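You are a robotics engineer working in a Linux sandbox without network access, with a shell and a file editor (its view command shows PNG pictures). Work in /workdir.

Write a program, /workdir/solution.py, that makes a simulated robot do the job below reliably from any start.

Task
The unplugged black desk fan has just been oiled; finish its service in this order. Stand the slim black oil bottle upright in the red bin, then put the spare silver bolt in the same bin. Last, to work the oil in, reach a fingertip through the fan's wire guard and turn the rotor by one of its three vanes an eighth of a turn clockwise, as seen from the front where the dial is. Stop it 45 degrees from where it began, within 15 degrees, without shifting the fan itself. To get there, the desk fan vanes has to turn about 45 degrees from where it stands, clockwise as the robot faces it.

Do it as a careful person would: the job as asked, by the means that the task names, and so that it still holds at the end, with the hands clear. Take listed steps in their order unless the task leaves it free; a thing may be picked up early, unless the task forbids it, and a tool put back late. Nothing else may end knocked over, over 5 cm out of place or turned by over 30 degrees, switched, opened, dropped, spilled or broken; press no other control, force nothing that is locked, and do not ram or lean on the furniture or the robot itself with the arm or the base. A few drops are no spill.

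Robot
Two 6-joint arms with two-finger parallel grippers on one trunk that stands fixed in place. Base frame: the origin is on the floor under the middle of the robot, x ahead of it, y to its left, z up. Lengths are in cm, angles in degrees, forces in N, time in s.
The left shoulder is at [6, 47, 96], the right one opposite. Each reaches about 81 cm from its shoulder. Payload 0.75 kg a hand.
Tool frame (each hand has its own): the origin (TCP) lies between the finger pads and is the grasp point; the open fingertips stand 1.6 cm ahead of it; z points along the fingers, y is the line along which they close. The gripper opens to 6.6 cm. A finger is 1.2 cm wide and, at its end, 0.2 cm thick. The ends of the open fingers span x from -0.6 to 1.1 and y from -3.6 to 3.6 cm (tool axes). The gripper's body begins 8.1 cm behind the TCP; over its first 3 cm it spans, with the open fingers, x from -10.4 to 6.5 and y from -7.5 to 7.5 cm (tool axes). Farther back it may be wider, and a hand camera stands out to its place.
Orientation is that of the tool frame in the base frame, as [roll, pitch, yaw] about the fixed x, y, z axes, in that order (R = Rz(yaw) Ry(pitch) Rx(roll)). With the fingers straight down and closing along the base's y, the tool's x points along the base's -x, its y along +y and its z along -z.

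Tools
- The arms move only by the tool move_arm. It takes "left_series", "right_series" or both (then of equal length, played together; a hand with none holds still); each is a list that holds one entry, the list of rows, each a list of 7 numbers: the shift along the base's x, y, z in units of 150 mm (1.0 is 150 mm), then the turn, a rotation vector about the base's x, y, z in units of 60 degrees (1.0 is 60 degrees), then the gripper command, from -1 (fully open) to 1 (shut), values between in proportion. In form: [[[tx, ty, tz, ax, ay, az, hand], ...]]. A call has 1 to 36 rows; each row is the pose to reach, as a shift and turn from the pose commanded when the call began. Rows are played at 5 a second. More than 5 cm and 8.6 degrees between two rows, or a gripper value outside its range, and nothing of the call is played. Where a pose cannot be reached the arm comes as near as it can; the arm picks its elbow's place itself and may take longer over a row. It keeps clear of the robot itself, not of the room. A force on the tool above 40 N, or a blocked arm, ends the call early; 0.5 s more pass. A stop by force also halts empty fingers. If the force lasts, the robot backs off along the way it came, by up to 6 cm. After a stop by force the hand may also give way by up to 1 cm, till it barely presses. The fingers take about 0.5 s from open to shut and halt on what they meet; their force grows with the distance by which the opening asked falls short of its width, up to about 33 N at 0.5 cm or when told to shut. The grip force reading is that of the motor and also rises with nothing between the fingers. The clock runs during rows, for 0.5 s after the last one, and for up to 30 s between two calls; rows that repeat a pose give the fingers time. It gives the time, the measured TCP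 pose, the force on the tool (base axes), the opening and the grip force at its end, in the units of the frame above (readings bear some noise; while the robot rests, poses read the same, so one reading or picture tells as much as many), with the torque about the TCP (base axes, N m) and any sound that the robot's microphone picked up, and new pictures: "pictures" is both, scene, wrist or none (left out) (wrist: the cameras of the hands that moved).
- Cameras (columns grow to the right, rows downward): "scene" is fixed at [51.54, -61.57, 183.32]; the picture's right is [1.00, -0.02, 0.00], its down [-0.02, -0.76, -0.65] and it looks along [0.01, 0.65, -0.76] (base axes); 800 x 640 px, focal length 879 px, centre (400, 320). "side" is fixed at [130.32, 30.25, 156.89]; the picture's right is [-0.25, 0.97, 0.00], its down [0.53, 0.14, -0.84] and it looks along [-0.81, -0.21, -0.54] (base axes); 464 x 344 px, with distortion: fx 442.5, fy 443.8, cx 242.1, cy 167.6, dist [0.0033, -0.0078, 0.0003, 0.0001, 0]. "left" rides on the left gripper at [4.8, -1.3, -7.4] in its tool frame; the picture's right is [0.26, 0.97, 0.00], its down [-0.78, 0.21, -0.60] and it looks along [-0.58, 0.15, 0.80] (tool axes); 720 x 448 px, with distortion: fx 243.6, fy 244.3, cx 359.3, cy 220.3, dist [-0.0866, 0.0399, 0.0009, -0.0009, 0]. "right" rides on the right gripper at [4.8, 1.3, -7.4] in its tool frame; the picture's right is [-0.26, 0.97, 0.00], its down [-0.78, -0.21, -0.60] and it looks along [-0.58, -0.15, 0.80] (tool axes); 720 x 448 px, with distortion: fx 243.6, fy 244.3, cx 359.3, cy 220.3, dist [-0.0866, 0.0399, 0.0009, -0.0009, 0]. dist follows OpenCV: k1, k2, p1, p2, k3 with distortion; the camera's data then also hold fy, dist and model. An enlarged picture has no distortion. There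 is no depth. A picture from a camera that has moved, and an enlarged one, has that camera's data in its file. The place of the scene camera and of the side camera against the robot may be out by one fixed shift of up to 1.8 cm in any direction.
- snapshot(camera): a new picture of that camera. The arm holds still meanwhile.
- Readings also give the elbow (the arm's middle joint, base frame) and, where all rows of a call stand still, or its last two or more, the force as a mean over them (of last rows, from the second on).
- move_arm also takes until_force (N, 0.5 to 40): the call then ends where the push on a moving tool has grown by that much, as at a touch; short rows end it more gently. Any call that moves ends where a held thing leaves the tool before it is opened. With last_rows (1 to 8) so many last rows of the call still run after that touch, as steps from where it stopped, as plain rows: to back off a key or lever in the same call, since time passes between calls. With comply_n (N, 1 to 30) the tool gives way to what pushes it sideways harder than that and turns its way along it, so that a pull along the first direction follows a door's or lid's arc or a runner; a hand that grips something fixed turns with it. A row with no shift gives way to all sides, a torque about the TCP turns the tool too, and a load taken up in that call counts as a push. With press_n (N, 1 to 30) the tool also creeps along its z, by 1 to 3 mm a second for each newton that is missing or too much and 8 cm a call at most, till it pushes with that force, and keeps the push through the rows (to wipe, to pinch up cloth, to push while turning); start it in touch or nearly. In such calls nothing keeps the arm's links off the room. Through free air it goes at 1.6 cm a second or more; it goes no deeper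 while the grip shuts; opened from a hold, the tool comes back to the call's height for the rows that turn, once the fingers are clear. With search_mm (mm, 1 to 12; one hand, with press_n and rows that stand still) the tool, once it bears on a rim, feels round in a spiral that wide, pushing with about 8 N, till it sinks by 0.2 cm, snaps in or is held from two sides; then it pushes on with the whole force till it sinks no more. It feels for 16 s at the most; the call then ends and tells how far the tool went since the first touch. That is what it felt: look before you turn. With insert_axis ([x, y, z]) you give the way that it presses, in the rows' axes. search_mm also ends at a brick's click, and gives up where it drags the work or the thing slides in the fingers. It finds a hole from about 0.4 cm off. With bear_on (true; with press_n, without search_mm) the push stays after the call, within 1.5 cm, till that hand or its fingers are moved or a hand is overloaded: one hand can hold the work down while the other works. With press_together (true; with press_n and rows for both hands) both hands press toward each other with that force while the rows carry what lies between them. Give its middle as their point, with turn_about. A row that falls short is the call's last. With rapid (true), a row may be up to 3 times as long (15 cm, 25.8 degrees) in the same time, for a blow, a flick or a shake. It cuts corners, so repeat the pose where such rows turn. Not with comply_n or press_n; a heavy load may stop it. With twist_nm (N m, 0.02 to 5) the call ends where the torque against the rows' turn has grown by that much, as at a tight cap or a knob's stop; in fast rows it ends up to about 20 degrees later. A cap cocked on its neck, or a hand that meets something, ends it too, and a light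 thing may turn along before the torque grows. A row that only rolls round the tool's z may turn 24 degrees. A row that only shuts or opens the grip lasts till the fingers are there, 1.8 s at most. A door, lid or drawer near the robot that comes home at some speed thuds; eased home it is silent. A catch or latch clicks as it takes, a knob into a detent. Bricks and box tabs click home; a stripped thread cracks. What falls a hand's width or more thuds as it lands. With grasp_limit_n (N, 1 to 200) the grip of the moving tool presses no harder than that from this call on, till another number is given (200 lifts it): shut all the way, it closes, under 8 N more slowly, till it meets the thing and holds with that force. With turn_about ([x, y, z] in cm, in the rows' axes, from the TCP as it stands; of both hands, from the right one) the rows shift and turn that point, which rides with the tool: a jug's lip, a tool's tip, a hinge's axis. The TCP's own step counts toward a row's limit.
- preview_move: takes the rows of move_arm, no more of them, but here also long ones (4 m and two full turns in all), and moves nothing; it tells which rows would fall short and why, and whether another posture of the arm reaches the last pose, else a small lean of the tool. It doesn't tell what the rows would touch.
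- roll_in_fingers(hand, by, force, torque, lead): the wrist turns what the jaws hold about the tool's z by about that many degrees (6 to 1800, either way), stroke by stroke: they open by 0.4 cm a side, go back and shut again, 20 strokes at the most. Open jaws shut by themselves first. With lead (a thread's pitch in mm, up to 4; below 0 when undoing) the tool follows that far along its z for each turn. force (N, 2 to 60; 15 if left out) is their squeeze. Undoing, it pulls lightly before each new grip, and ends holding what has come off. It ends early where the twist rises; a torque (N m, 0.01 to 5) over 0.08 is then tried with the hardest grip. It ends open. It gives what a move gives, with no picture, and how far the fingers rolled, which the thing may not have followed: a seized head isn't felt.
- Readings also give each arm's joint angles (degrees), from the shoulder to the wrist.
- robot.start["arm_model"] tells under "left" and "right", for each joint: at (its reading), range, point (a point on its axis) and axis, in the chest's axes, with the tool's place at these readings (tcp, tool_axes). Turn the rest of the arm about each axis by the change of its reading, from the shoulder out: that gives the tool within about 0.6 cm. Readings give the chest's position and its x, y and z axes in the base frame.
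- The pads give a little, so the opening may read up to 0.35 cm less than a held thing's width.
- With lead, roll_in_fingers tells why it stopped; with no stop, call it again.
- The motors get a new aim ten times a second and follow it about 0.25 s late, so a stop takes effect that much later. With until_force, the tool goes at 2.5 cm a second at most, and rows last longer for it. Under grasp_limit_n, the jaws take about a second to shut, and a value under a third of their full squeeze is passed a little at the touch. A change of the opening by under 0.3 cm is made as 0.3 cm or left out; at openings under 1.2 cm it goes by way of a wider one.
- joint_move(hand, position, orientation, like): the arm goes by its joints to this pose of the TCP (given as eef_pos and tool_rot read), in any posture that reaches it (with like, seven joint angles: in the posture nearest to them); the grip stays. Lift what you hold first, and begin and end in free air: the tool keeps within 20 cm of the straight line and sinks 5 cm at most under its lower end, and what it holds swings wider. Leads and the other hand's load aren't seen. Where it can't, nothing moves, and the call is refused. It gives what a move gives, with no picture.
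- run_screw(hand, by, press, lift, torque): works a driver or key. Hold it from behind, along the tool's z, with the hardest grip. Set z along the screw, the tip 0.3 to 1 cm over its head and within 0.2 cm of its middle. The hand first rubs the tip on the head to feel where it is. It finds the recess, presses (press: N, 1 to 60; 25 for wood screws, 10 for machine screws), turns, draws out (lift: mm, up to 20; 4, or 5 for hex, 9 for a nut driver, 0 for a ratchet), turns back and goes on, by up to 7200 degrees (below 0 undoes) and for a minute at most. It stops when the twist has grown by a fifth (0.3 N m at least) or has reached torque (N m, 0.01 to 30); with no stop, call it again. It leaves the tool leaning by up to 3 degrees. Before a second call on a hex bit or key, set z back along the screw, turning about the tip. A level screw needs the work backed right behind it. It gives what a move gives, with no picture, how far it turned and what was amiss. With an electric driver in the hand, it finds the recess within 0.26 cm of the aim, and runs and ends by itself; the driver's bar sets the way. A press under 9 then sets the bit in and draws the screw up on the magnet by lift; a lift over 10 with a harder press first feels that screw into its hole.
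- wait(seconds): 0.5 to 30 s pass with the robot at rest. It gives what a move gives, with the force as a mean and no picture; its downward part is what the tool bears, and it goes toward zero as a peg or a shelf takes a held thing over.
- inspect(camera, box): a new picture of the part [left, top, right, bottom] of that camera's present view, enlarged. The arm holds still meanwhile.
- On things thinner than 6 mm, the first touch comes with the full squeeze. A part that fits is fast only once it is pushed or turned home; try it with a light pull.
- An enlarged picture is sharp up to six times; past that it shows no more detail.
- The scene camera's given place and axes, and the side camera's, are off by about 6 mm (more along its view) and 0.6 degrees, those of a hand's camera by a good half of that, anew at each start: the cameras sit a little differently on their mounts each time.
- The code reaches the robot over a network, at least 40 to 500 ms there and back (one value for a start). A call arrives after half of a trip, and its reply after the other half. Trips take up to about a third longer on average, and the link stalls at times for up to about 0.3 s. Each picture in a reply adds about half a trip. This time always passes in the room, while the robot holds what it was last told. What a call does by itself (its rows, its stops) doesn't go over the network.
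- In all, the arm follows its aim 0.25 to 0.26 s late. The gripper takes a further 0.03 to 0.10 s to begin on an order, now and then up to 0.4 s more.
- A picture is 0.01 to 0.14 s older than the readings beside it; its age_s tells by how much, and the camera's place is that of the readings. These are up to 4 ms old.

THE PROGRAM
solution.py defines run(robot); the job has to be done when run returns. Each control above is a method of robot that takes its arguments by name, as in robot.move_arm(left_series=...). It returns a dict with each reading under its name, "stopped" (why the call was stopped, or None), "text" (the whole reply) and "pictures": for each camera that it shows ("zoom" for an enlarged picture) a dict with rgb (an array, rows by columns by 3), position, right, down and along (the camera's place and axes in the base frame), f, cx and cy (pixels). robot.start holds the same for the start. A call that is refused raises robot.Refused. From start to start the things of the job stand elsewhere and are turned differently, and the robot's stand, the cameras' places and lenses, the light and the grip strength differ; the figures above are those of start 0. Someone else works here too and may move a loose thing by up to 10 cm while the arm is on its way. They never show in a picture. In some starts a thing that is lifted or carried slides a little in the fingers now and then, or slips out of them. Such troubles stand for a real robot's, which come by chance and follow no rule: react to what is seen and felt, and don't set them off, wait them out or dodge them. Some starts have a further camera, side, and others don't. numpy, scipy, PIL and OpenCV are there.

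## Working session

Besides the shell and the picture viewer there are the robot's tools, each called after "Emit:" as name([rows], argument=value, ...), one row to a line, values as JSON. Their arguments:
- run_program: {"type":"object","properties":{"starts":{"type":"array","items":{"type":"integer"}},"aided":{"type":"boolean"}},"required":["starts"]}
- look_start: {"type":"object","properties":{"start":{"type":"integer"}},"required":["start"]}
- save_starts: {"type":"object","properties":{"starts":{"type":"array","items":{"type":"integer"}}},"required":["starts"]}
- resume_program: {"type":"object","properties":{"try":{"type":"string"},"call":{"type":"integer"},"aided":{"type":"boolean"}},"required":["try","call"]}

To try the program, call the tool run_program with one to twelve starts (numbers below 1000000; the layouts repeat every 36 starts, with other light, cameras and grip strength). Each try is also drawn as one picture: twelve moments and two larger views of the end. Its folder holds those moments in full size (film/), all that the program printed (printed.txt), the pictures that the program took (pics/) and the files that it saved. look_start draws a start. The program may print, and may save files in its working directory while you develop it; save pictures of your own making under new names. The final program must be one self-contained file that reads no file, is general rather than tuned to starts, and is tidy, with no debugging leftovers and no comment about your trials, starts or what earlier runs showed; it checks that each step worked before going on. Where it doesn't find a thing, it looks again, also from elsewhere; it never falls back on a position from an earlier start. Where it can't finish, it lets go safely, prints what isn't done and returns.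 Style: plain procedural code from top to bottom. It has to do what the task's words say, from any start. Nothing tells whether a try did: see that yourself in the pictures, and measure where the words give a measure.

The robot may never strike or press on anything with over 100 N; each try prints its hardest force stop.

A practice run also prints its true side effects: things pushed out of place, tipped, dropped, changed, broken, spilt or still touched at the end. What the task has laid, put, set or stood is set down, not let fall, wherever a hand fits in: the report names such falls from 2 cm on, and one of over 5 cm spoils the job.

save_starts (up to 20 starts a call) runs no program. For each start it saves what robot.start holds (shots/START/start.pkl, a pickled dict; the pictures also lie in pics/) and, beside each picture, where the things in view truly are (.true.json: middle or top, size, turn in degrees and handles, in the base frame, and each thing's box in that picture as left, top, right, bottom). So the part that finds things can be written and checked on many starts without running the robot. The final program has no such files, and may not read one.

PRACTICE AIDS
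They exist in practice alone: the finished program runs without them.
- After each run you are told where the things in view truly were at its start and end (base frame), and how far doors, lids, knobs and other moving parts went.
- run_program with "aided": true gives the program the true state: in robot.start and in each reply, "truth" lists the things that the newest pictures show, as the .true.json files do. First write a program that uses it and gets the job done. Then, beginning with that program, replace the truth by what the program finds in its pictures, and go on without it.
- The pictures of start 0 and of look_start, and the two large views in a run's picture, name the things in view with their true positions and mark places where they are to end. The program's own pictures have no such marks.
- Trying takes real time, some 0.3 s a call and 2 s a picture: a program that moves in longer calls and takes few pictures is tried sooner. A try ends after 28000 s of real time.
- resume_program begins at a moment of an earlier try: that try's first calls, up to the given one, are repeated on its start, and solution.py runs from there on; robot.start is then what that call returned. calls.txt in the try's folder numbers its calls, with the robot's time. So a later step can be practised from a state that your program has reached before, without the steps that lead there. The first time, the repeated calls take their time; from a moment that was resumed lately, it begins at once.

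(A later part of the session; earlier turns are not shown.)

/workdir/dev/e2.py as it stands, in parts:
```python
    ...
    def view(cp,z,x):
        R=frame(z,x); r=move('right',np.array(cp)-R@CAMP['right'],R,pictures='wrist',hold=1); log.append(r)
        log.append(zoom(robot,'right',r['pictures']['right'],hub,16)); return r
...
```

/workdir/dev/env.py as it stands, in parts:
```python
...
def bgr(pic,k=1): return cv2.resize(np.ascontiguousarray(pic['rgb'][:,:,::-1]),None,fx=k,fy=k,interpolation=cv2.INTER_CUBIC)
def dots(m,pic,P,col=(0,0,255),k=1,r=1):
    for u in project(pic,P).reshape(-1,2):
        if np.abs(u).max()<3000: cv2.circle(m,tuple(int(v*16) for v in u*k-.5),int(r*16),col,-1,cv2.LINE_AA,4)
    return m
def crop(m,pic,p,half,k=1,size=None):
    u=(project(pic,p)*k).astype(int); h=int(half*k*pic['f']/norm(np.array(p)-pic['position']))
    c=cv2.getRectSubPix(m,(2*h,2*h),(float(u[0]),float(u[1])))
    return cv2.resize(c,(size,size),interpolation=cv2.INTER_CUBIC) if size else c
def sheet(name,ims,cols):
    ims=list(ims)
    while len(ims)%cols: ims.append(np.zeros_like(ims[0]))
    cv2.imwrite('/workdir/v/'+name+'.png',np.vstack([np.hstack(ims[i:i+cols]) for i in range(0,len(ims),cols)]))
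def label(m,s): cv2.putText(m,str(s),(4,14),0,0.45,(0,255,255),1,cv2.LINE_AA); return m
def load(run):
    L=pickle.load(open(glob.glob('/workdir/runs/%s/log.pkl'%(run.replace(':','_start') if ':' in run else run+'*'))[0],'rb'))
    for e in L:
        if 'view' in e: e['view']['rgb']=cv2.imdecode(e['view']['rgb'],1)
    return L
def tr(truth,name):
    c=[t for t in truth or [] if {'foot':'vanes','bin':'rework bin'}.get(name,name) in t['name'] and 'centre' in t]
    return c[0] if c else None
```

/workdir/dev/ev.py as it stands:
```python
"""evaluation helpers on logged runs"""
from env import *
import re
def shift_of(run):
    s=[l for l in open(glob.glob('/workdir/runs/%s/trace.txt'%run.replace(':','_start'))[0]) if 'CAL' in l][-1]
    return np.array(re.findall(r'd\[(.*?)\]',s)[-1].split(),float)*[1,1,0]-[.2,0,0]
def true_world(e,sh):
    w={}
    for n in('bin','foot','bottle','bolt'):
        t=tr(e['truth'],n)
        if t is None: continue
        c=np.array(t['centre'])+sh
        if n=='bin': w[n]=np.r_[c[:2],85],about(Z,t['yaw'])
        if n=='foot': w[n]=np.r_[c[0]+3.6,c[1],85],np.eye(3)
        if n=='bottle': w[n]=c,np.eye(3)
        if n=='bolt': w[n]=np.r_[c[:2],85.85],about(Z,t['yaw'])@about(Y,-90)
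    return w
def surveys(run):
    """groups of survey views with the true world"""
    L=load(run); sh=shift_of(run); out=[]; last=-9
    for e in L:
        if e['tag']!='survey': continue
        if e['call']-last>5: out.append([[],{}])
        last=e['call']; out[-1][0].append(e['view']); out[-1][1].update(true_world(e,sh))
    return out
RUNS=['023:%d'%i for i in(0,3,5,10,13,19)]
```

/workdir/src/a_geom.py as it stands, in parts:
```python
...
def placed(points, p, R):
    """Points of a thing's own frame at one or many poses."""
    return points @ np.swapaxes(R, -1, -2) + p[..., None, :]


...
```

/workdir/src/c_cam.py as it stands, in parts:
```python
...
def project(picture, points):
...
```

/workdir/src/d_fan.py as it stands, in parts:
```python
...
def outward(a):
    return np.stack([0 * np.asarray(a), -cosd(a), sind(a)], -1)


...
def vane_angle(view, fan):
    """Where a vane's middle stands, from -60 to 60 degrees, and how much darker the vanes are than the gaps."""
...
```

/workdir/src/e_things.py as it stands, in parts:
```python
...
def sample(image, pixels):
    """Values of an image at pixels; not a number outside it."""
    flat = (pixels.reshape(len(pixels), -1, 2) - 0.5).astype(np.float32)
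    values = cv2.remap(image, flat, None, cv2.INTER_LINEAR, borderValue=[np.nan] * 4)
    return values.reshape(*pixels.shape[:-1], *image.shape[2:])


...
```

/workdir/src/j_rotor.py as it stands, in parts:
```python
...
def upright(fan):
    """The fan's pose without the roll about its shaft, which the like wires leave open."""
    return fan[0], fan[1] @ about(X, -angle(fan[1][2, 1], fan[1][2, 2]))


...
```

```bash
cd /workdir && cut -c1-220 runs/023_start0/trace.txt
```

```text
[0 0s]  find bin [64.9 22.9 85. ] d[-1.1  2.3  0. ] yaw -61  0.42 0.58
[0 0s]  find foot [ 71.5 -13.7  85. ] d[-1.4  1.3  0. ]   0.11 0.19
[0 0s]  find bottle [60.7  7.5 91.5] d[-1.2  2.1  0. ] yaw 1  0.25 0.27
[0 0s]  find bolt [54.1 -6.9 85.8] d[-1.4  1.8 -0.1] yaw 113  0.59 0.09
[25 108s] CAL 43(2) 56(1) 54(1) 50(1) 51(1) 45(1) 43(2) 46(2) 47(2) 54(1) [ 1.3  0.4  0.3 -3.4 -0.8  1.1 -0.1  0.1  0.8 -0.9  0.2 -0.3  1.4 -0.1  2.6 -0.  -0.1  0.2  1.9 -1.4 -0.2] [ 73.3 -15.2  85. ] d[ 0.4 -0.2  0. ]
[29 129s]  find bin [66.6 20.5 85. ] d[ 0.6 -0.1  0. ] yaw -60  0.50 0.43 0.42 0.58
[29 129s]  find foot [ 73.2 -14.8  85. ] d[0.3 0.2 0. ]   0.15 0.20 0.11 0.19
[29 129s]  find bottle [62.5  5.1 91.5] d[ 0.6 -0.3  0. ] yaw -1  0.42 0.31 0.26 0.26
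[29 129s]  find bolt [55.9 -8.9 85.8] d[ 0.4 -0.2 -0.1] yaw 113  0.32 0.42 0.61 0.06
[29 129s]  plan bottle left direct 0.56 [  1.7  55.8  18.5  25.7   1.7   4.2   0.   79.2 -43.3   8.4]
[31 166s]  still bottle True [62.5  5.3 91.5] d[ 0.6 -0.1  0. ] moved [-0.1  0.2  0. ] 0.47
[33 170s]  still bottle True [62.4  5.3 91.5] d[ 0.5 -0.1  0. ] moved [-0.1  0.1  0. ] 0.40
[37 177s] PICK bottle (array([ 1.7, -0. ,  1.1]), 'ax -149') w 3.25
[37 177s]  plan bottle left direct 0.19 [  1.5  50.9   2.4  44.3   1.7   4.3   0.   62.1 -36.3  14.4]
[41 186s]  watch [ 71.3  20.6 100.5] d[ 0.3 -0.2 -0. ] tilt 2 w 3.25
[41 186s]  find bin [66.4 20.1 85. ] d[ 0.4 -0.5  0. ] yaw -59  0.44 0.43 0.48
[67 216s]  touch 0.0 off [ 0.1 -0.2  0.2] tips z 92.37 [2.1, -1.3, -2.1] w 3.25
[70 222s] PUT bottle [71.3 20.9 92. ] w 5.15
[76 232s]  find bin [66.5 20.6 85. ] d[ 0.5 -0.   0. ] yaw -60  0.50 0.39 0.42 0.58
[76 232s]  find foot [ 73.4 -14.7  85. ] d[0.5 0.3 0. ]   0.16 0.21 0.10 0.19
[76 232s]  find bottle [72.2 21.3 91.5] d[ 1.1  0.3 -0.3] yaw -47  0.07 0.14 0.08 0.12
[76 232s]  find bolt [55.9 -8.9 85.8] d[ 0.4 -0.2 -0.1] yaw 114  0.32 0.41 0.59 0.07
[76 232s]  plan bolt left direct 2.98 [  0.6  53.6  -6.  115.6   1.3  -1.    0.   31.3  -2.6  34.4]
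[76 232s]  plan bolt right relay 1.51 [ -1.1  23.6   5.3 -17.8  53.1   3.2   0.   39.3  -0.6 -89.1]
[78 269s]  still bolt True [56.  -9.1 85.8] d[ 0.5 -0.4 -0.1] moved [ 0.1 -0.3  0. ] 0.62
[80 272s]  still bolt True [56.  -9.1 85.8] d[ 0.5 -0.4 -0.1] moved [-0.  0.  0.] 0.55
[88 281s]  touch 0.61 off [0.  0.1 0.6] tips z 85.04 [2.4, 1.2, 2.9] w 3.45
[92 289s] PICK bolt None w 2.4
[98 298s]  find bin [66.5 20.5 85. ] d[ 0.5 -0.1  0. ] yaw -60  0.50 0.36 0.42 0.58
[98 298s]  find foot [ 73.4 -14.7  85. ] d[0.5 0.3 0. ]   0.16 0.20 0.10 0.18
[98 298s]  find bottle [72.1 20.9 91.5] d[ 1.  -0.1 -0.3] yaw -47  0.09 0.10 0.08 0.12
[98 298s]  find bolt [56.5 -8.5 85.8] d[ 0.4 -0.2 -0.1] yaw 112  0.30 0.43 0.58 0.08
[98 298s]  plan bolt left direct 3.13 [ 0.6 54.1 -7.3 49.1  1.2 -1.   0.  31.9 -2.9 34.4]
[98 298s]  plan bolt right relay 1.56 [ -0.9  25.1   4.2 -68.6  53.3   2.6   0.   38.7   0.5  89.5]
[100 336s]  still bolt True [56.6 -8.8 85.8] d[ 0.5 -0.5 -0.1] moved [ 0.1 -0.3  0. ] 0.61
[102 339s]  still bolt True [56.5 -8.8 85.8] d[ 0.4 -0.5 -0.1] moved [-0.1 -0.   0. ] 0.52
[110 348s]  touch 0.62 off [ 0.  -0.   0.6] tips z 85.04 [-5.2, -4.5, -2.5] w 3.4
[114 355s] PICK bolt None w 2.4
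[120 365s]  find bin [66.5 20.6 85. ] d[ 0.5 -0.   0. ] yaw -60  0.51 0.37 0.42 0.58
[120 365s]  find foot [ 73.4 -14.7  85. ] d[0.5 0.3 0. ]   0.17 0.20 0.10 0.18
[120 365s]  find bottle [72.1 20.9 91.5] d[ 1.  -0.1 -0.3] yaw -46  0.09 0.09 0.08 0.12
[120 365s]  find bolt [57.6 -8.  85.8] d[ 0.2 -0.3  0. ] yaw 109  0.30 0.44 0.61 0.09
[120 365s]  plan bolt left direct 3.74 [  0.6  56.  -10.5   5.4   1.1  -0.9   0.1  32.   -1.5  33.4]
[120 365s]  plan bolt right relay 1.76 [-1.2 26.6  2.6 63.9 53.3  2.9  0.  41.2 -1.3 88.4]
[122 397s]  still bolt True [57.3 -7.4 85.8] d[-0.1  0.3  0. ] moved [-0.2  0.6  0. ] 0.27
[124 400s]  still bolt True [57.8 -8.4 85.8] d[ 0.4 -0.7  0. ] moved [ 0.4 -1.   0. ] 0.31
[131 408s]  touch 0.79 off [ 0.1 -0.2  0.8] tips z 85.22 [-11.8, 10.1, 0.5] w 3.38
[133 411s] STOP stopped in row 3 (left hand): the held thing left the tool; the commanded pose is now the measured one time_s: 411.4 left_eef_pos: [56.28, -8.7, 87.54] left_tool_rot: [143.1, 47.0, 75.6] left_wrist_force:
[137 419s] PICK bolt None w 2.4
[143 429s]  find bin [66.5 20.6 85. ] d[ 0.5 -0.   0. ] yaw -60  0.50 0.38 0.42 0.58
[143 429s]  find foot [ 73.1 -14.7  85. ] d[0.2 0.3 0. ]   0.15 0.20 0.11 0.18
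[143 429s]  find bottle [72.2 21.4 91.5] d[ 1.1  0.4 -0.3] yaw -49  0.05 0.10 0.08 0.12
[143 429s]  find bolt [58.3 -7.8 85.8] d[ 0.2 -0.3  0. ] yaw 114  0.31 0.42 0.65 0.08
[143 429s]  plan bolt left direct 3.82 [ 0.6 56.8 -5.9  9.8  1.4 -1.1  0.  32.1 -4.7 35.1]
[143 429s]  plan bolt right relay 1.89 [ -1.   28.6   0.4  86.1  53.    2.4   0.   37.8   1.7 -89.2]
[145 466s]  still bolt True [58.4 -8.  85.8] d[ 0.3 -0.5  0. ] moved [ 0.1 -0.3  0. ] 0.50
[147 469s]  still bolt True [58.4 -8.  85.8] d[ 0.3 -0.5  0. ] moved [-0.  0.  0.] 0.53
[155 477s]  touch 0.72 off [0.2 0.1 0.9] tips z 85.20 [-16.5, -13.0, -2.9] w 3.4
[159 485s] PICK bolt None w 2.4
[165 494s]  find bin [66.6 20.5 85. ] d[ 0.6 -0.1  0. ] yaw -60  0.51 0.34 0.42 0.58
[165 494s]  find foot [ 73.3 -14.7  85. ] d[0.4 0.3 0. ]   0.16 0.20 0.11 0.18
[165 494s]  find bottle [72.1 20.9 91.5] d[ 1.  -0.1 -0.3] yaw -49  0.07 0.07 0.08 0.12
[165 494s]  find bolt [58.9 -7.4 85.8] d[ 0.4 -0.2  0. ] yaw 126  0.31 0.40 0.62 0.09
[165 494s]  plan bolt left direct 4.06 [  0.6  57.3   3.2   3.6   2.5  -2.4   0.   32.5   4.4 -46.7]
[165 494s]  plan bolt right relay 2.08 [  0.3  31.1  -4.9 107.2  53.1   1.9   0.   36.5   0.  -92.7]
[165 494s]  plan bolt left relay 3.44 [  0.6  57.1   1.8 -62.7  53.8  14.6   0.   36.1  29.5 -36.7]
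[167 531s]  still bolt True [58.9 -7.5 85.8] d[ 0.4 -0.3  0. ] moved [ 0.1 -0.   0. ] 0.34
[169 534s]  still bolt True [59.1 -7.7 85.8] d[ 0.6 -0.5  0. ] moved [ 0.2 -0.2  0. ] 0.29
[177 542s]  touch 0.64 off [ 0.1 -0.2  0.7] tips z 85.24 [8.4, -10.9, 1.4] w 3.4
[179 546s] PICK bolt (array([ 0.7, -0. ,  1.5]), 'ax -57') w 0.82
[179 546s]  plan bolt left relay 0.34 [  -1.1   44.3   42.3 -100.    54.1   13.9    0.    39.    30.5  -26. ]
[195 569s]  touch -0.21 off [ 0.3 -0.1 -0.2] tips z 85.75 [2.0, -0.9, -2.1] w 0.82
[198 575s] PUT bolt [54.4 13.8 86. ] w 2.42
[204 585s]  find bin [66.5 20.6 85. ] d[ 0.5 -0.   0. ] yaw -60  0.48 0.36 0.42 0.58
[204 585s]  find foot [ 73.3 -14.7  85. ] d[0.4 0.3 0. ]   0.18 0.19 0.11 0.18
[204 585s]  find bottle [72.2 20.9 91.5] d[ 1.1 -0.1 -0.3] yaw -50  0.07 0.07 0.08 0.12
[204 585s]  find bolt [54.1 13.8 85.8] d[ 0.5 -0.2  0. ] yaw 178  0.40 0.22 0.45 0.23
[204 585s]  plan bolt left direct 0.94 [ -0.3  17.9   8.  -18.9   0.4  -1.8   0.1  29.1  -8.5  36.9]
[206 618s]  still bolt True [54.  13.9 85.8] d[ 0.4 -0.1  0. ] moved [-0.1  0.1  0. ] 0.52
[208 621s]  still bolt True [54.  13.9 85.8] d[ 0.4 -0.1  0. ] moved [-0. -0.  0.] 0.54
[217 630s]  touch 0.35 off [ 0.2 -0.2  0.4] tips z 85.28 [-2.2, -0.7, -0.4] w 3.38
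[219 634s] PICK bolt (array([1., 0., 1.]), 'ax -21') w 0.85
[219 634s]  plan bolt left direct 0.63 [ -0.6  47.2 -12.   49.2   0.2  -1.4   0.   30.5  -5.7  36.2]
[223 642s]  watch [65.5 19.7 94.9] d[ 0.2 -0.3  0.1] tilt 49 w 0.85
[223 642s]  find bin [66.7 20.1 85. ] d[ 0.7 -0.5  0. ] yaw -59  0.32 0.37 0.53
[248 670s]  touch None off [ 0.3 -0.  -0.3] tips z 85.67 [-0.8, 0.0, -1.5] w 0.82
[251 676s] PUT bolt [65.7 19.7 86.2] w 2.42
[257 686s]  find bin [66.4 20.5 85. ] d[ 0.5 -0.1  0. ] yaw -60  0.49 0.37 0.42 0.58
[257 686s]  find foot [ 73.3 -14.6  85. ] d[0.4 0.4 0. ]   0.16 0.20 0.11 0.18
[257 686s]  find bottle [71.9 20.9 91.5] d[ 0.9 -0.1 -0.3] yaw -50  0.06 0.09 0.08 0.09
[257 686s]  find bolt [66.  19.9 85.8] d[ 0.4 -0.1 -0.2] yaw 117  0.57 0.20 0.53 0.06
[258 705s] FACE [ 69.7 -15.1 111.5] [-0.8 -1.9 -0.4] vane 1.0 true -0.0
[261 716s]  guard d-7.0 sc 0.46 tip x -8.86 r 15.18 a 12.5 jump 0.32 true [72.0, -15.0, 111.5] [1.0, 0.0, 0.0] -0.0
[263 719s]  guard d-3.0 sc 0.38 tip x -5.10 r 13.12 a 12.8 jump 0.26 true [72.0, -15.0, 111.5] [1.0, 0.0, 0.0] -0.0
[265 722s]  guard d-1.3 sc 0.38 tip x -3.89 r 12.29 a 13.0 jump 0.14 true [72.0, -15.0, 111.5] [1.0, 0.0, 0.0] -0.0
[267 725s]  guard d0.0 sc 0.34 tip x -2.76 r 11.80 a 12.9 jump 0.19 true [72.0, -15.0, 111.5] [1.0, 0.0, 0.0] -0.0
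[269 727s]  guard d1.0 sc 0.39 tip x -1.68 r 11.07 a 13.1 jump 0.21 true [72.0, -15.0, 111.5] [1.0, 0.0, 0.0] -0.0
[271 730s]  guard d1.8 sc 0.41 tip x -1.14 r 10.87 a 9.2 jump 0.17 true [72.0, -15.0, 111.5] [1.0, 0.0, 0.0] -0.0
[273 732s]  guard d2.5 sc 0.42 tip x -0.38 r 10.34 a 8.7 jump 0.06 true [72.0, -15.0, 111.5] [1.0, 0.0, 0.0] -0.0
[275 735s]  guard d2.5 sc 0.42 tip x -0.49 r 10.50 a 1.3 jump 0.10 true [72.0, -15.0, 111.5] [1.0, 0.0, 0.0] -0.0
[277 738s]  guard d2.5 sc 0.37 tip x -0.42 r 10.44 a -3.8 jump 0.13 true [72.0, -15.0, 111.5] [1.0, 0.0, 0.0] 0.2
[279 741s]  guard d2.5 sc 0.40 tip x -0.58 r 10.50 a -9.2 jump 0.12 true [72.0, -15.0, 111.5] [1.0, 0.0, 0.0] 4.5
[281 744s]  guard d2.5 sc 0.39 tip x -0.66 r 10.59 a -14.4 jump 0.12 true [72.0, -15.0, 111.5] [1.0, 0.0, 0.0] 9.4
[283 748s]  guard d2.5 sc 0.39 tip x -0.54 r 10.39 a -20.9 jump 0.22 true [72.0, -15.0, 111.5] [1.0, 0.0, 0.0] 16.1
[285 751s]  guard d2.5 sc 0.42 tip x -0.63 r 10.61 a -27.6 jump 0.10 true [72.0, -15.0, 111.5] [1.0, 0.01, 0.0] 20.1
[287 754s]  guard d2.5 sc 0.42 tip x -0.65 r 10.78 a -32.2 jump 0.16 true [72.0, -15.0, 111.5] [1.0, 0.01, 0.0] 24.3
[289 757s]  guard d2.5 sc 0.45 tip x -0.63 r 10.67 a -38.7 jump 0.15 true [72.1, -15.1, 111.5] [1.0, 0.01, 0.0] 31.0
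[291 760s]  guard d2.5 sc 0.41 tip x -0.62 r 10.65 a -43.5 jump 0.14 true [72.1, -15.1, 111.5] [1.0, 0.01, 0.0] 36.4
[293 763s]  guard d2.5 sc 0.43 tip x -0.63 r 10.69 a -49.7 jump 0.11 true [72.1, -15.1, 111.5] [1.0, 0.01, 0.0] 42.6
[295 766s]  guard d1.8 sc 0.47 tip x -1.16 r 10.97 a -45.3 jump 0.14 true [72.1, -15.1, 111.5] [1.0, 0.01, 0.0] 42.7
[297 769s]  guard d1.0 sc 0.46 tip x -1.81 r 11.50 a -40.8 jump 0.06 true [72.1, -15.1, 111.5] [1.0, 0.01, 0.0] 42.7
[302 782s] FACE [ 69.8 -15.2 111.6] [-2.3 -0.6  0.9] vane -35.0 true 42.7
[305 794s]  guard d-7.0 sc 0.41 tip x -8.24 r 15.22 a -19.8 jump 0.52 true [72.1, -15.1, 111.5] [1.0, 0.01, 0.0] 42.7
[307 797s]  guard d-3.0 sc 0.43 tip x -5.20 r 13.31 a -21.0 jump 0.05 true [72.1, -15.1, 111.5] [1.0, 0.01, 0.0] 42.7
[309 800s]  guard d-1.3 sc 0.43 tip x -3.75 r 12.15 a -22.7 jump 0.16 true [72.1, -15.1, 111.5] [1.0, 0.01, 0.0] 42.7
[311 803s]  guard d0.0 sc 0.38 tip x -2.80 r 11.80 a -24.7 jump 0.16 true [72.1, -15.1, 111.5] [1.0, 0.01, 0.0] 42.7
[313 805s]  guard d1.0 sc 0.38 tip x -1.77 r 11.16 a -23.3 jump 0.15 true [72.1, -15.1, 111.5] [1.0, 0.01, 0.0] 42.7
[315 808s]  guard d1.8 sc 0.42 tip x -1.12 r 10.88 a -25.6 jump 0.11 true [72.1, -15.1, 111.5] [1.0, 0.01, 0.0] 42.7
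[317 810s]  guard d2.5 sc 0.48 tip x -0.57 r 10.65 a -28.5 jump 0.18 true [72.1, -15.1, 111.5] [1.0, 0.01, 0.0] 42.7
[319 813s]  guard d2.5 sc 0.46 tip x -0.43 r 10.45 a -32.4 jump 0.09 true [72.1, -15.1, 111.5] [1.0, 0.01, 0.0] 42.7
[321 816s]  guard d2.5 sc 0.46 tip x -0.61 r 10.63 a -38.1 jump 0.06 true [72.1, -15.1, 111.5] [1.0, 0.01, 0.0] 42.7
[323 819s]  guard d2.5 sc 0.48 tip x -0.52 r 10.24 a -41.5 jump 0.08 true [72.1, -15.1, 111.5] [1.0, 0.01, 0.0] 42.7
[325 821s]  guard d2.5 sc 0.47 tip x -0.58 r 10.64 a -47.0 jump 0.16 true [72.1, -15.1, 111.5] [1.0, 0.01, 0.0] 42.7
[327 824s]  guard d1.8 sc 0.45 tip x -1.18 r 11.09 a -46.0 jump 0.09 true [72.1, -15.1, 111.5] [1.0, 0.01, 0.0] 42.7
[329 827s]  guard d1.0 sc 0.44 tip x -1.89 r 11.49 a -41.5 jump 0.03 true [72.1, -15.1, 111.5] [1.0, 0.01, 0.0] 42.7
[334 841s] FACE [ 69.8 -15.2 111.5] [ 0.3 -0.8  0.5] vane -36.0 true 42.7
[337 853s]  guard d-7.0 sc 0.45 tip x -8.35 r 15.14 a -21.2 jump 0.27 true [72.1, -15.1, 111.5] [1.0, 0.01, 0.0] 42.7
[339 856s]  guard d-3.0 sc 0.43 tip x -5.40 r 13.38 a -23.3 jump 0.02 true [72.1, -15.1, 111.5] [1.0, 0.01, 0.0] 42.7
[341 859s]  guard d-1.3 sc 0.40 tip x -3.58 r 12.13 a -22.6 jump 0.27 true [72.1, -15.1, 111.5] [1.0, 0.01, 0.0] 42.7
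[343 861s]  guard d0.0 sc 0.39 tip x -2.74 r 11.68 a -23.8 jump 0.05 true [72.1, -15.1, 111.5] [1.0, 0.01, 0.0] 42.7
[345 864s]  guard d1.0 sc 0.39 tip x -1.89 r 11.16 a -24.9 jump 0.07 true [72.1, -15.1, 111.5] [1.0, 0.01, 0.0] 42.7
[347 866s]  guard d1.8 sc 0.46 tip x -1.18 r 10.76 a -26.5 jump 0.02 true [72.1, -15.1, 111.5] [1.0, 0.01, 0.0] 42.7
[349 869s]  guard d2.5 sc 0.44 tip x -0.40 r 10.62 a -30.4 jump 0.15 true [72.1, -15.1, 111.5] [1.0, 0.01, 0.0] 42.7
[351 872s]  guard d2.5 sc 0.44 tip x -0.68 r 10.87 a -37.8 jump 0.15 true [72.1, -15.1, 111.5] [1.0, 0.01, 0.0] 42.7
[353 875s]  guard d2.5 sc 0.46 tip x -0.55 r 10.36 a -40.7 jump 0.12 true [72.1, -15.1, 111.5] [1.0, 0.01, 0.0] 42.7
[355 878s]  guard d2.5 sc 0.44 tip x -0.56 r 10.42 a -47.4 jump 0.09 true [72.1, -15.1, 111.5] [1.0, 0.01, 0.0] 42.7
[357 881s]  guard d1.8 sc 0.46 tip x -1.25 r 11.16 a -45.7 jump 0.07 true [72.1, -15.1, 111.5] [1.0, 0.01, 0.0] 42.7
[359 884s]  guard d1.0 sc 0.41 tip x -1.76 r 11.38 a -40.8 jump 0.14 true [72.1, -15.1, 111.5] [1.0, 0.01, 0.0] 42.7
[364 897s] FACE [ 69.8 -15.2 111.6] [-2.1 -0.8  0.7] vane -39.0 true 42.7
```

```bash
cd /workdir && for s in 5 10 19; do echo "=== $s"; grep -v "guard d\|find" runs/023_start$s/trace.txt | cut -c1-200; done
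```

```text
=== 5
[25 104s] CAL 25(58) 38(1) 46(2) 44(3) 41(2) 48(2) 42(2) 48(2) 52(1) 48(2) [ 0.2  0.1  0.3  1.8  0.9 -0.8  0.1 -0.4  0.6 -0.1  0.2 -0.   0.3 -1.9 -1.5 -0.2  0.3  0.2  2.   2.6 -0.6] [ 73.6 -24.6  85. 
[29 129s]  plan bottle left direct 1.00 [  1.8  69.9  19.8 -20.7   2.2  -4.5   0.   48.8 -30.2  24.8]
[29 129s]  plan bottle right direct 0.73 [  1.7  63.3 -34.4  53.5  -2.2  -4.5   0.   68.5  12.2 -27.5]
[31 166s]  still bottle True [57.8 -8.4 91.5] d[1.2 0.5 0. ] moved [0.9 0.2 0. ] 0.33
[33 170s]  still bottle True [57.3 -8.4 91.5] d[0.7 0.5 0. ] moved [-0.5 -0.   0. ] 0.27
[37 176s] PICK bottle (array([1.8, 0. , 0.7]), 'ax -162') w 3.15
[37 176s]  plan bottle right direct 0.37 [   0.6   -0.4  -44.7 -160.    -2.3   -4.5    0.    72.7    7.9  -37.8]
[41 185s]  watch [ 62.1   2.3 100.1] d[ 0.6  0.7 -0. ] tilt 1 w 3.15
[66 210s]  touch -0.01 off [0.1 0.1 0.1] tips z 92.61 [4.1, 3.3, -1.1] w 3.15
[69 216s] PUT bottle [62.2  2.5 91.9] w 5.24
[75 226s]  plan bolt right relay 1.44 [-0.8  6.8 -6.5 56.1 52.1 -7.1  0.  23.  -2.4 83.2]
[77 263s]  still bolt True [ 50.8 -24.1  85.8] d[ 0.4  0.3 -0.1] moved [-0.1 -0.   0. ] 0.30
[79 266s]  still bolt True [ 50.7 -24.1  85.8] d[ 0.3  0.3 -0.1] moved [-0.1 -0.   0. ] 0.24
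[89 275s]  touch 0.02 off [-0.  0.  0.] tips z 85.02 [-5.4, -4.4, -2.4] w 3.4
[91 278s] PICK bolt (array([-0.5, -0. ,  1. ]), 'ax 170') w 0.85
[91 278s]  plan bolt right relay 1.37 [   0.1   49.8    6.6 -148.9   52.1   -7.1    0.    23.    -3.    83.1]
[106 300s]  touch -0.11 off [ 0.3  0.1 -0.1] tips z 85.05 [-5.1, -6.0, -1.3] w 0.83
[109 306s] PUT bolt [52.4 -7.  85.9] w 2.44
[115 316s]  plan bolt left direct 1.89 [ -0.9  40.    9.1  82.4  -2.9   1.4   0.   28.4 -12.7 -19.4]
[115 316s]  plan bolt right relay 2.00 [-1.  21.9 -6.2 38.2 52.1 -7.5  0.  29.2  1.2 83.5]
[117 347s]  still bolt True [52.9 -6.8 85.8] d[ 0.6  0.4 -0.1] moved [ 0.2 -0.2  0. ] 0.38
[119 350s]  still bolt True [52.7 -6.7 85.8] d[ 0.4  0.5 -0.1] moved [-0.2  0.1  0. ] 0.48
[128 358s]  touch 0.48 off [ 0.1 -0.3  0.5] tips z 85.35 [-10.1, 13.7, -0.8] w 3.4
[130 361s] PICK bolt (array([0.2, 0. , 1.6]), 'ax 138') w 0.83
[130 361s]  plan bolt left direct 0.61 [  -0.1   41.6  -30.1 -120.2   -2.8    1.6    0.    29.9  -12.3  -18.2]
[134 370s]  watch [55.9  3.8 95.4] d[0.1 0.5 0.2] tilt 29 w 0.83
[160 395s]  touch None off [ 0.  -0.4  0. ] tips z 86.43 [-19.3, 14.5, -2.4] w 0.83
[163 400s] PUT bolt [56.   3.5 86.8] w 2.44
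[171 444s] FACE [ 70.1 -24.6 111.5] [-1.2 -0.9  0.3] vane 0.0 true -0.0
[215 515s] FACE [ 70.  -24.6 111.5] [-1.5 -0.6  0.4] vane -36.0 true 41.3
[247 569s] FACE [ 70.  -24.6 111.5] [-1.4 -0.9  0.3] vane -36.0 true 41.8
[279 622s] FACE [ 70.  -24.7 111.5] [-1.7 -0.6  0.4] vane -36.0 true 41.8
[311 676s] FACE [ 70.  -24.7 111.5] [-1.6 -0.6  0.3] vane -36.0 true 42.2
=== 10
[25 101s] CAL 43(2) 51(2) 45(1) 43(1) 50(2) 57(1) 41(1) 55(2) 48(1) 53(1) [ 0.8  0.2  0.3 -3.6 -2.4 -1.8 -0.2  0.2  0.7 -1.1  0.1 -0.1  1.6  0.9  2.1  0.1 -0.2  0.2  0.8 -1.6 -0.6] [ 73.2 -20.7  85. ]
[29 120s]  plan bottle left direct 1.31 [  1.7  75.5  14.2 -80.    1.4  -4.5   0.   66.1   1.8  57.8]
[29 120s]  plan bottle right relay 0.58 [  1.3  46.2 -27.4  46.4  53.6   0.3   0.   68.3 -16.9  35.9]
[31 157s]  still bottle True [58.6 -8.6 91.5] d[ 1.  -0.5  0. ] moved [0.5 0.1 0. ] 0.38
[33 160s]  still bottle True [58.2 -8.6 91.5] d[ 0.6 -0.5  0. ] moved [-0.4 -0.   0. ] 0.39
[37 167s] PICK bottle (array([1.3, 0. , 0.8]), 'ax -144') w 3.18
[37 167s]  plan bottle right relay 0.38 [   0.7    3.1   16.5 -103.2   54.     0.5    0.    54.4  -26.2   19.8]
[47 182s]  touch 1.7 off [0.1 0.2 1.7] tips z 93.10 [-2.2, -3.2, -1.6] w 3.18
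[50 188s] PUT bottle [54.2  0.6 93.2] w 5.18
[56 196s]  plan bottle left direct 0.63 [  1.7  57.1  28.5 -22.    1.9  -4.1   0.   51.4 -37.5  -1.1]
[58 230s]  still bottle True [55.3  0.8 91.5] d[ 0.6 -0.4  0. ] moved [0.1 0.1 0. ] 0.47
[60 233s]  still bottle True [54.8  0.9 91.5] d[ 0.1 -0.3  0. ] moved [-0.5  0.1  0. ] 0.38
[64 240s] PICK bottle (array([1.8, 0. , 0.9]), 'ax -154') w 3.28
[64 240s]  plan bottle left direct 0.31 [  1.3  44.5  50.  180.    1.9  -4.2   0.   76.  -50.  -20.8]
[68 248s]  watch [ 70.3  15.2 100.2] d[ 0.4 -0.5  0. ] tilt 1 w 3.28
[93 271s]  touch 0.18 off [ 0.2 -0.1  0.3] tips z 92.69 [-17.5, 5.4, -1.8] w 3.28
[96 276s] PUT bottle [70.4 15.1 92.1] w 5.17
[102 285s]  plan bolt right relay 0.93 [  0.5   9.1   7.  -82.5  53.1   2.4   0.   37.5   1.6 -92.4]
[104 322s]  still bolt True [ 55.9 -28.5  85.8] d[ 0.1 -0.4 -0.1] moved [0.  0.1 0. ] 0.57
[106 324s]  still bolt True [ 55.8 -28.4  85.8] d[ 0.  -0.3 -0.1] moved [-0.   0.1  0. ] 0.38
[115 332s]  touch 0.27 off [0.  0.  0.3] tips z 85.11 [12.3, 3.2, 5.9] w 3.46
[117 335s] PICK bolt (array([-0.1,  0. ,  1.2]), 'ax -10') w 0.83
[117 335s]  plan bolt right relay 0.79 [ -1.1  50.1 -29.   91.3  53.2   3.4   0.   39.6  -1.5  92.1]
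[132 355s]  touch -0.32 off [ 0.3  0.2 -0.3] tips z 85.26 [14.1, 17.7, 3.0] w 0.84
[135 360s] PUT bolt [53.5  3.5 85.8] w 2.44
[141 369s]  plan bolt left direct 2.35 [  0.   32.6   9.8 -14.1  -3.1   2.6   1.5  42.   -4.5 -32.1]
[141 369s]  plan bolt right relay 2.85 [   0.6   38.2   -0.4 -144.3   53.     2.7    0.    38.2    2.7  -87.9]
[143 405s]  still bolt True [53.4  3.9 85.8] d[ 0.7 -0.2  0.1] moved [-0.5  0.4  0. ] 0.42
[145 408s]  still bolt True [53.2  4.  85.8] d[ 0.5 -0.1  0.1] moved [-0.2  0.1  0. ] 0.36
[153 414s]  touch 0.59 off [ 0.1 -0.1  0.6] tips z 85.28 [0.4, 1.0, -0.6] w 3.37
[155 418s] PICK bolt (array([ 0.8, -0. ,  1.2]), 'ax -34') w 0.84
[155 418s]  plan bolt left direct 1.22 [ -1.2  25.2 -50.    0.3  -3.1   1.5   0.7  42.3   3.6 -42.4]
[159 425s]  watch [65.5  9.2 95.1] d[ 0.5 -0.4  0. ] tilt 21 w 0.84
[182 447s]  touch 1.05 off [0.  0.2 0.9] tips z 87.36 [23.9, -15.9, 2.1] w 0.84
[185 452s] PUT bolt [65.5  9.6 87.8] w 2.44
[193 490s] FACE [ 69.6 -20.6 111.5] [ 0.6 -0.9 -0.5] vane 0.0 true -0.0
[237 555s] FACE [ 69.8 -20.9 111.5] [-1.6 -0.5  0.7] vane -43.0 true 40.2
=== 19
[25 105s] CAL 37(4) 46(2) 45(2) 46(2) 47(1) 61(1) 42(1) 61(1) 50(1) 58(1) [-0.6  0.3  0.3  3.6  0.5 -0.1 -0.2 -0.2  0.5 -0.7  0.1 -0.2  2.4 -0.4  1.4  0.1  0.2  0.1  1.4  1.6 -0.1] [ 73.2 -19.5  85. ]
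[30 160s]  plan bottle right relay 0.56 [  1.1  39.6 -23.4 -20.   54.   -0.7   0.   50.2  22.8  -3.6]
[32 175s]  still bottle True [ 57.7 -11.7  91.5] d[0.5 0.4 0. ] moved [0.1 0.  0. ] 0.31
[34 179s]  still bottle True [ 57.7 -11.7  91.5] d[0.5 0.4 0. ] moved [ 0. -0.  0.] 0.32
[38 186s] PICK bottle (array([1. , 0. , 0.8]), 'ax -136') w 3.28
[38 186s]  plan bottle right relay 0.41 [  1.3  -7.1  50.  163.2  54.1  -1.    0.   80.   22.1  43.3]
[53 208s]  touch -0.06 off [ 0.2  0.2 -0. ] tips z 91.01 [2.9, 2.6, -0.7] w 3.28
[56 213s] PUT bottle [54.4 -0.8 91.5] w 5.17
[62 223s]  plan bottle left direct 0.30 [  1.6  49.6  17.7 -96.6  -2.1  -4.4   0.   62.7 -48.   32.5]
[64 260s]  still bottle True [54.  -0.8 91.5] d[0.2 0.6 0. ] moved [-0.3  0.1  0. ] 0.32
[66 264s]  still bottle True [54.  -0.8 91.5] d[0.2 0.6 0. ] moved [-0. -0.  0.] 0.29
[70 272s] PICK bottle (array([1.5, 0. , 1.2]), 'ax -142') w 3.28
[70 272s]  plan bottle left direct 0.04 [  1.   68.4  37.6 112.7  -2.1  -4.4   0.   72.1   3.1 -66.1]
[74 280s]  watch [60.1 14.1 99. ] d[ 0.5  0.6 -0.1] tilt 1 w 3.13
[96 305s]  touch -0.01 off [-0.1  0.2  0. ] tips z 92.07 [-4.5, 4.6, -5.8] w 3.13
[99 311s] PUT bottle [60.  14.5 91.8] w 5.24
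[105 321s]  plan bolt right relay 1.05 [ -0.7   6.5  -4.8 163.2  53.2  -2.3   0.   30.5  -2.1  93.9]
[107 351s]  still bolt True [ 54.2 -26.7  85.8] d[ 0.2  0.3 -0.1] moved [-0.1 -0.   0. ] 0.58
[109 354s]  still bolt True [ 54.2 -26.6  85.8] d[ 0.2  0.4 -0.1] moved [-0.  0.  0.] 0.65
[118 364s]  touch 0.16 off [-0.  -0.   0.2] tips z 85.05 [-7.4, -5.0, -3.9] w 3.37
[120 367s] PICK bolt (array([-0.4,  0. ,  1.1]), 'ax 175') w 0.83
[120 367s]  plan bolt right relay 0.93 [-0.9 35.5 40.4 13.8 53.1 -2.3  0.  30.7 -2.5 94.8]
[137 391s]  touch -0.42 off [ 0.3  0.2 -0.4] tips z 84.96 [13.1, 14.6, 1.0] w 0.83
[140 397s] PUT bolt [53.4 -2.1 85.6] w 2.43
[146 406s]  plan bolt left direct 1.31 [-1.2 31.9  4.  19.4  0.2  3.2  0.   8.2 -5.6 35.2]
[148 437s]  still bolt True [53.6 -1.7 85.8] d[ 0.1  0.5 -0.1] moved [ 0.2 -0.2  0. ] 0.45
[150 440s]  still bolt True [53.6 -1.7 85.8] d[ 0.1  0.5 -0.1] moved [-0.  -0.1  0. ] 0.49
[157 448s]  touch 0.61 off [ 0.1 -0.2  0.7] tips z 85.37 [0.4, -0.3, -0.3] w 3.4
[159 452s] PICK bolt (array([-0.1, -0. ,  2. ]), 'ax 148') w 0.83
[159 452s]  plan bolt left direct 0.45 [-1.1 49.9 28.5 61.1  1.1  2.6  0.  11.4 -3.  28.7]
[163 460s]  watch [52.6 14.9 95. ] d[-0.2  0.5 -0.1] tilt 21 w 0.83
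[187 488s]  touch None off [-0.  -0.  -0.2] tips z 86.88 [-9.5, 6.6, -3.9] w 0.83
[190 494s] PUT bolt [52.4 15.  86.8] w 2.43
[198 528s] FACE [ 69.6 -19.5 111.5] [-1.1 -1.   0.3] vane -4.0 true -0.0
[242 604s] FACE [ 69.6 -19.6 111.5] [-1.6 -0.3  0.9] vane -40.0 true 43.9
[274 662s] FACE [ 69.6 -19.6 111.5] [-1.1 -0.6  0.6] vane -39.0 true 44.5
[306 722s] FACE [ 69.7 -19.5 111.5] [-1.4 -0.5  0.8] vane -39.0 true 45.0
[338 780s] FACE [ 69.6 -19.6 111.5] [-1.5 -0.5  0.8] vane -42.0 true 46.9
```

```bash
cd /workdir && cat > dev/v1.py <<'EOF'
from ev import *
ims=[]
for run in ['023:0','023:5','023:10','023:19']:
    L=[e for e in load(run) if e['tag']=='face_fan' and 'fan' in e]
    for e in L[:2]:
        v=e['view']; fan=upright(e['fan']); now=tr(e['truth'],'foot')['now']
        m=bgr(v,3)
        a=np.arange(-30,31,6.)
        for c in (0,120,240):
            P=[np.clip(a/17,-1.75,1.75)[:,None]*X+10.6*outward(a+c-now)]
            for s in(-30,30): P.append(s/17*X+np.c_[np.arange(5,11.)]*outward(s+c-now))
            dots(m,v,placed(np.concatenate(P),*fan),(0,255,255),3,1.5)
        ims.append(label(crop(m,v,fan[0],15,3,480),'%s %.1f'%(run,now)))
sheet('m',ims,4)
EOF
cd dev && python3 v1.py
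```

```text
(no output)
```

View /workdir/v/m.png

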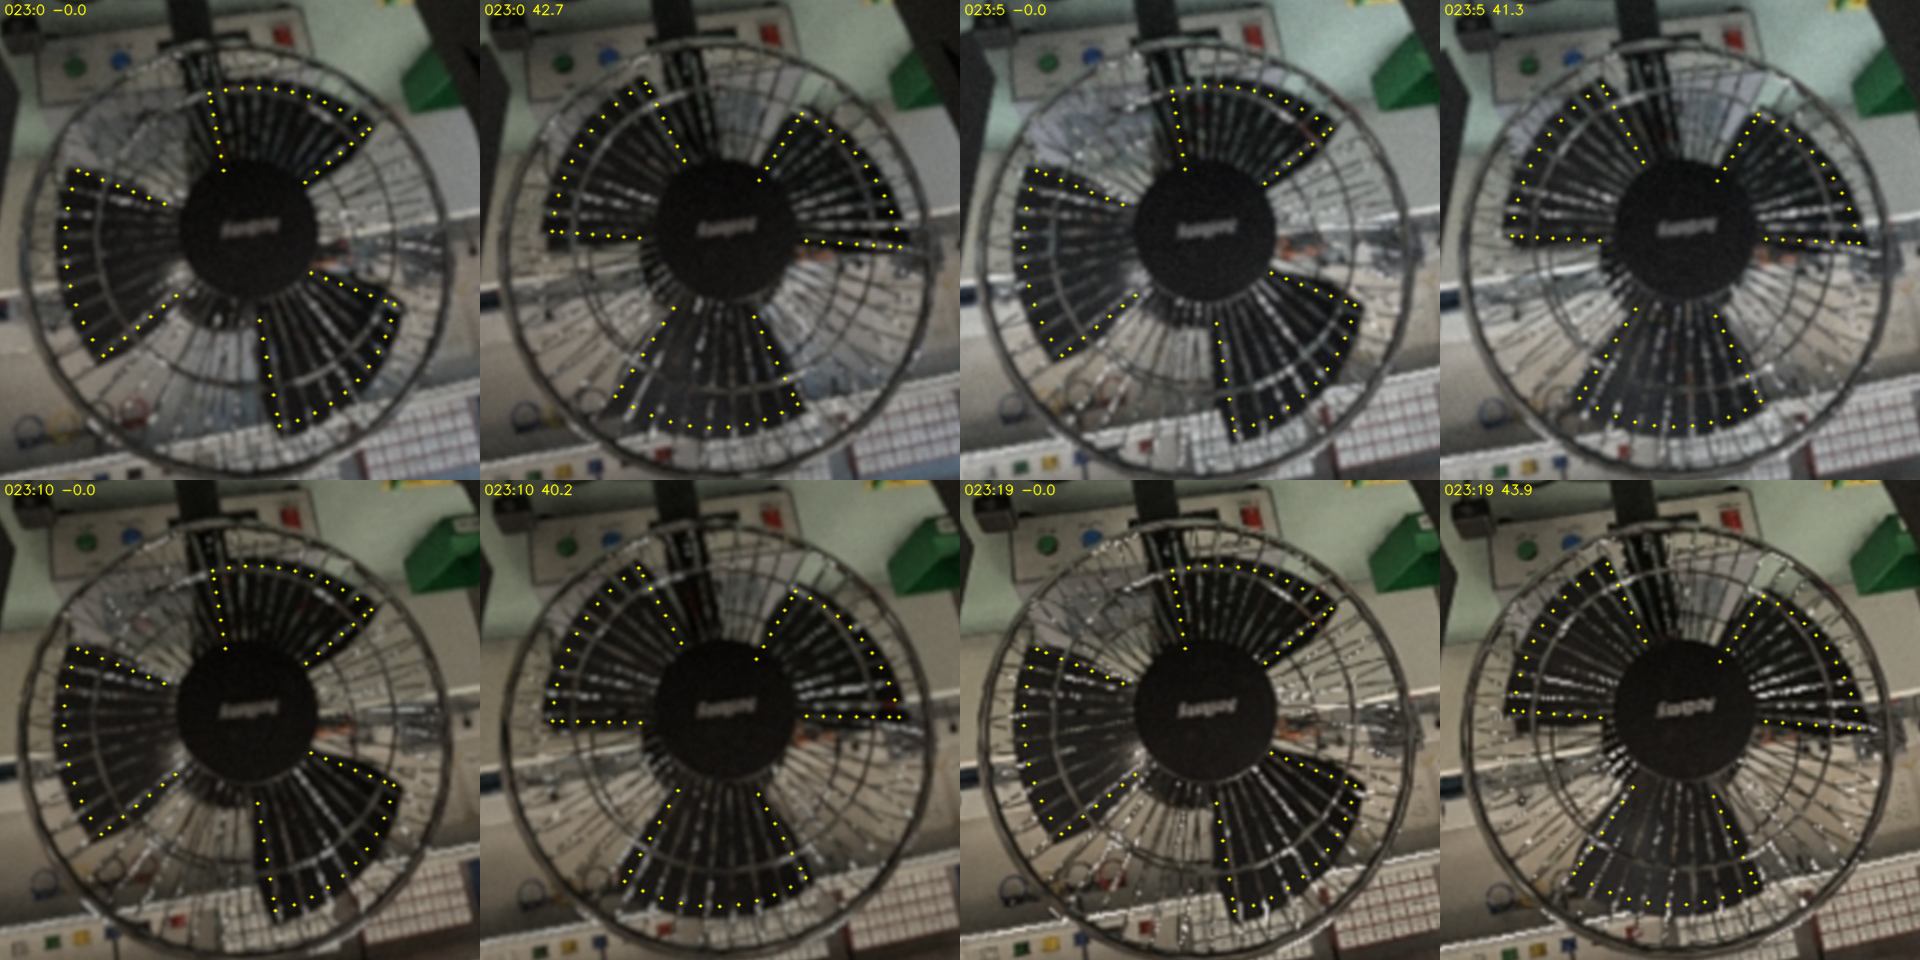

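```bash
cd /workdir && cat > dev/v2.py <<'EOF'
from ev import *
D=[]
for run in RUNS:
    for e in load(run):
        if e['tag']=='face_fan' and 'fan' in e: D.append((run,e['view'],upright(e['fan']),tr(e['truth'],'foot')['now']))
pickle.dump(D,open('/tmp/vanes.pkl','wb'))
ims=[]
for run,v,fan,now in D[:2]+D[4:6]+D[9:11]+D[11:13]:
    r,a=np.mgrid[4:13:0.1,-60:60:0.5]
    row=[]
    for c in(0,120,240):
        P=np.clip(a/17,-1.9,1.9)[...,None]*X+r[...,None]*outward(a+c-now)
        im=sample(v['rgb'][:,:,::-1].astype(np.float32),project(v,placed(P.reshape(1,-1,3),*fan))).reshape(*r.shape,3)
        im=np.nan_to_num(im).astype(np.uint8)[::-1].copy()
        for k in(60,180): im[::6,k]=(0,255,255)
        row.append(im)
    ims.append(cv2.resize(np.hstack(row),None,fx=1.2,fy=1.2))
sheet('m',ims,2)
EOF
cd dev && python3 v2.py
```

```text
(no output)
```

View /workdir/v/m.png

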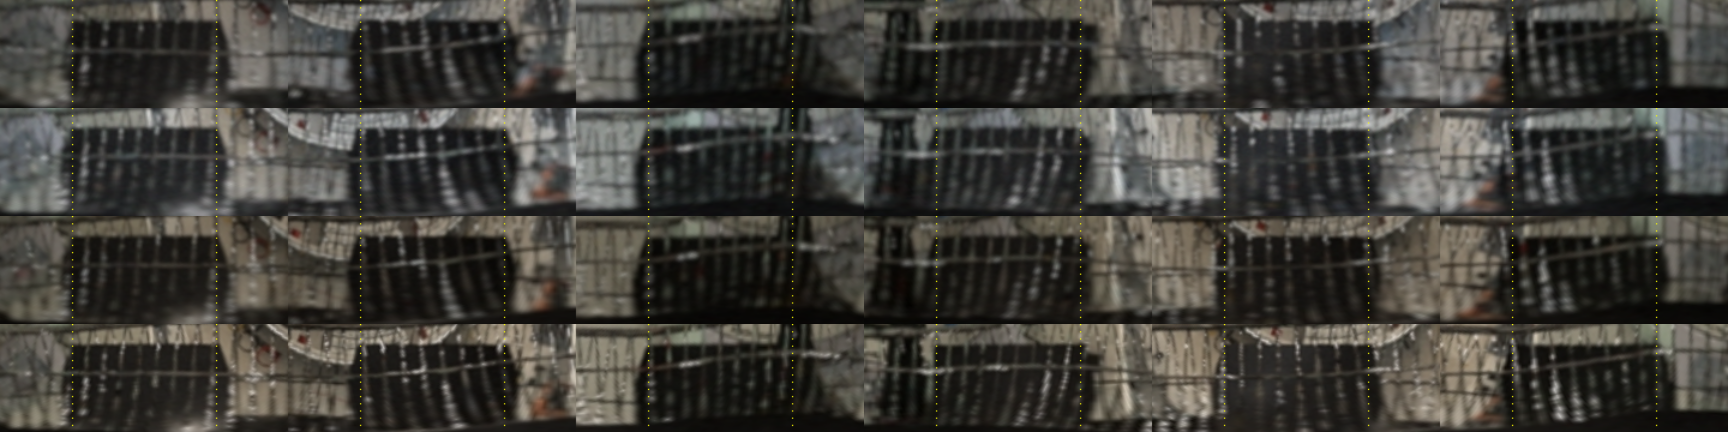

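```bash
cd /workdir && cat > dev/v3.py <<'EOF'
from ev import *
D=pickle.load(open('/tmp/vanes.pkl','rb'))
def va(view,fan,edge=33,reach=12,med=5):
    trials = np.arange(-60, 60.0)
    off = np.arange(1,reach+1,1.5)
    a, r = [v.ravel() for v in np.meshgrid(np.r_[edge-off,edge+off,-edge+off,-edge-off], np.arange(6.5,10.6,.5))]
    around = trials[:, None, None] + np.c_[[0, 120, 240]] + a
    points = np.clip(a / 17, -1.9, 1.9)[:, None] * X + r[:, None] * outward(around)
    dark = -np.log(cv2.medianBlur(view["rgb"].mean(2).astype(np.float32), med) + 15)
    dark[view["free"] == 0] = np.nan
    values = np.ma.masked_invalid(sample(dark, project(view, placed(points, *fan))))
    contrast = (values[..., np.abs(a) < edge].mean(2) - values[..., np.abs(a) > edge].mean(2)).mean(1).filled(0)
    return trials[np.argmax(contrast)], contrast.max()
for kw in [dict(),dict(reach=8),dict(reach=6),dict(reach=8,med=3),dict(reach=8,edge=32),dict(reach=8,edge=34),dict(reach=16)]:
    r=np.array([(va(v,f,**kw)[0]+now,va(v,f,**kw)[1]) for run,v,f,now in D]); print(kw,r[:,0].round(0),r[:,1].min())
print(np.array([vane_angle(v,f)[0]+now for run,v,f,now in D]).round(0))
EOF
cd dev && python3 v3.py
```

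```text
{} [0. 2. 3. 3. 0. 0. 1. 1. 1. 0. 0. 1. 3. 2. 1. 1.] 0.5818068892867477
{'reach': 8} [ 0.  2.  2.  2.  0.  0.  1.  1.  1.  0.  0.  0.  2.  2.  2. -0.] 0.5567465888129336
{'reach': 6} [ 0.  2.  2.  3.  0.  0.  1.  1.  1.  0.  0.  0.  3.  2.  1. -0.] 0.47080103556315106
{'reach': 8, 'med': 3} [ 0.  2.  2.  2.  0.  0. -0.  1.  0.  0.  0.  0.  2.  2.  2.  1.] 0.5171448507426698
{'reach': 8, 'edge': 32} [0. 3. 3. 3. 0. 1. 1. 1. 1. 0. 0. 0. 3. 2. 2. 2.] 0.5081125895182291
{'reach': 8, 'edge': 34} [ 0.  1.  1.  2.  0.  0. -0.  1.  0.  0.  0.  1.  2.  2.  1. -0.] 0.5746020093376257
{'reach': 16} [ 0.  2.  2.  2.  0.  0.  1.  1.  0.  0.  0.  0.  2.  2.  1. -0.] 0.6157036469841648
[ 1.  8.  7.  4.  0.  5.  6.  6.  6.  0. -3. -4.  4.  6.  6.  5.]
```

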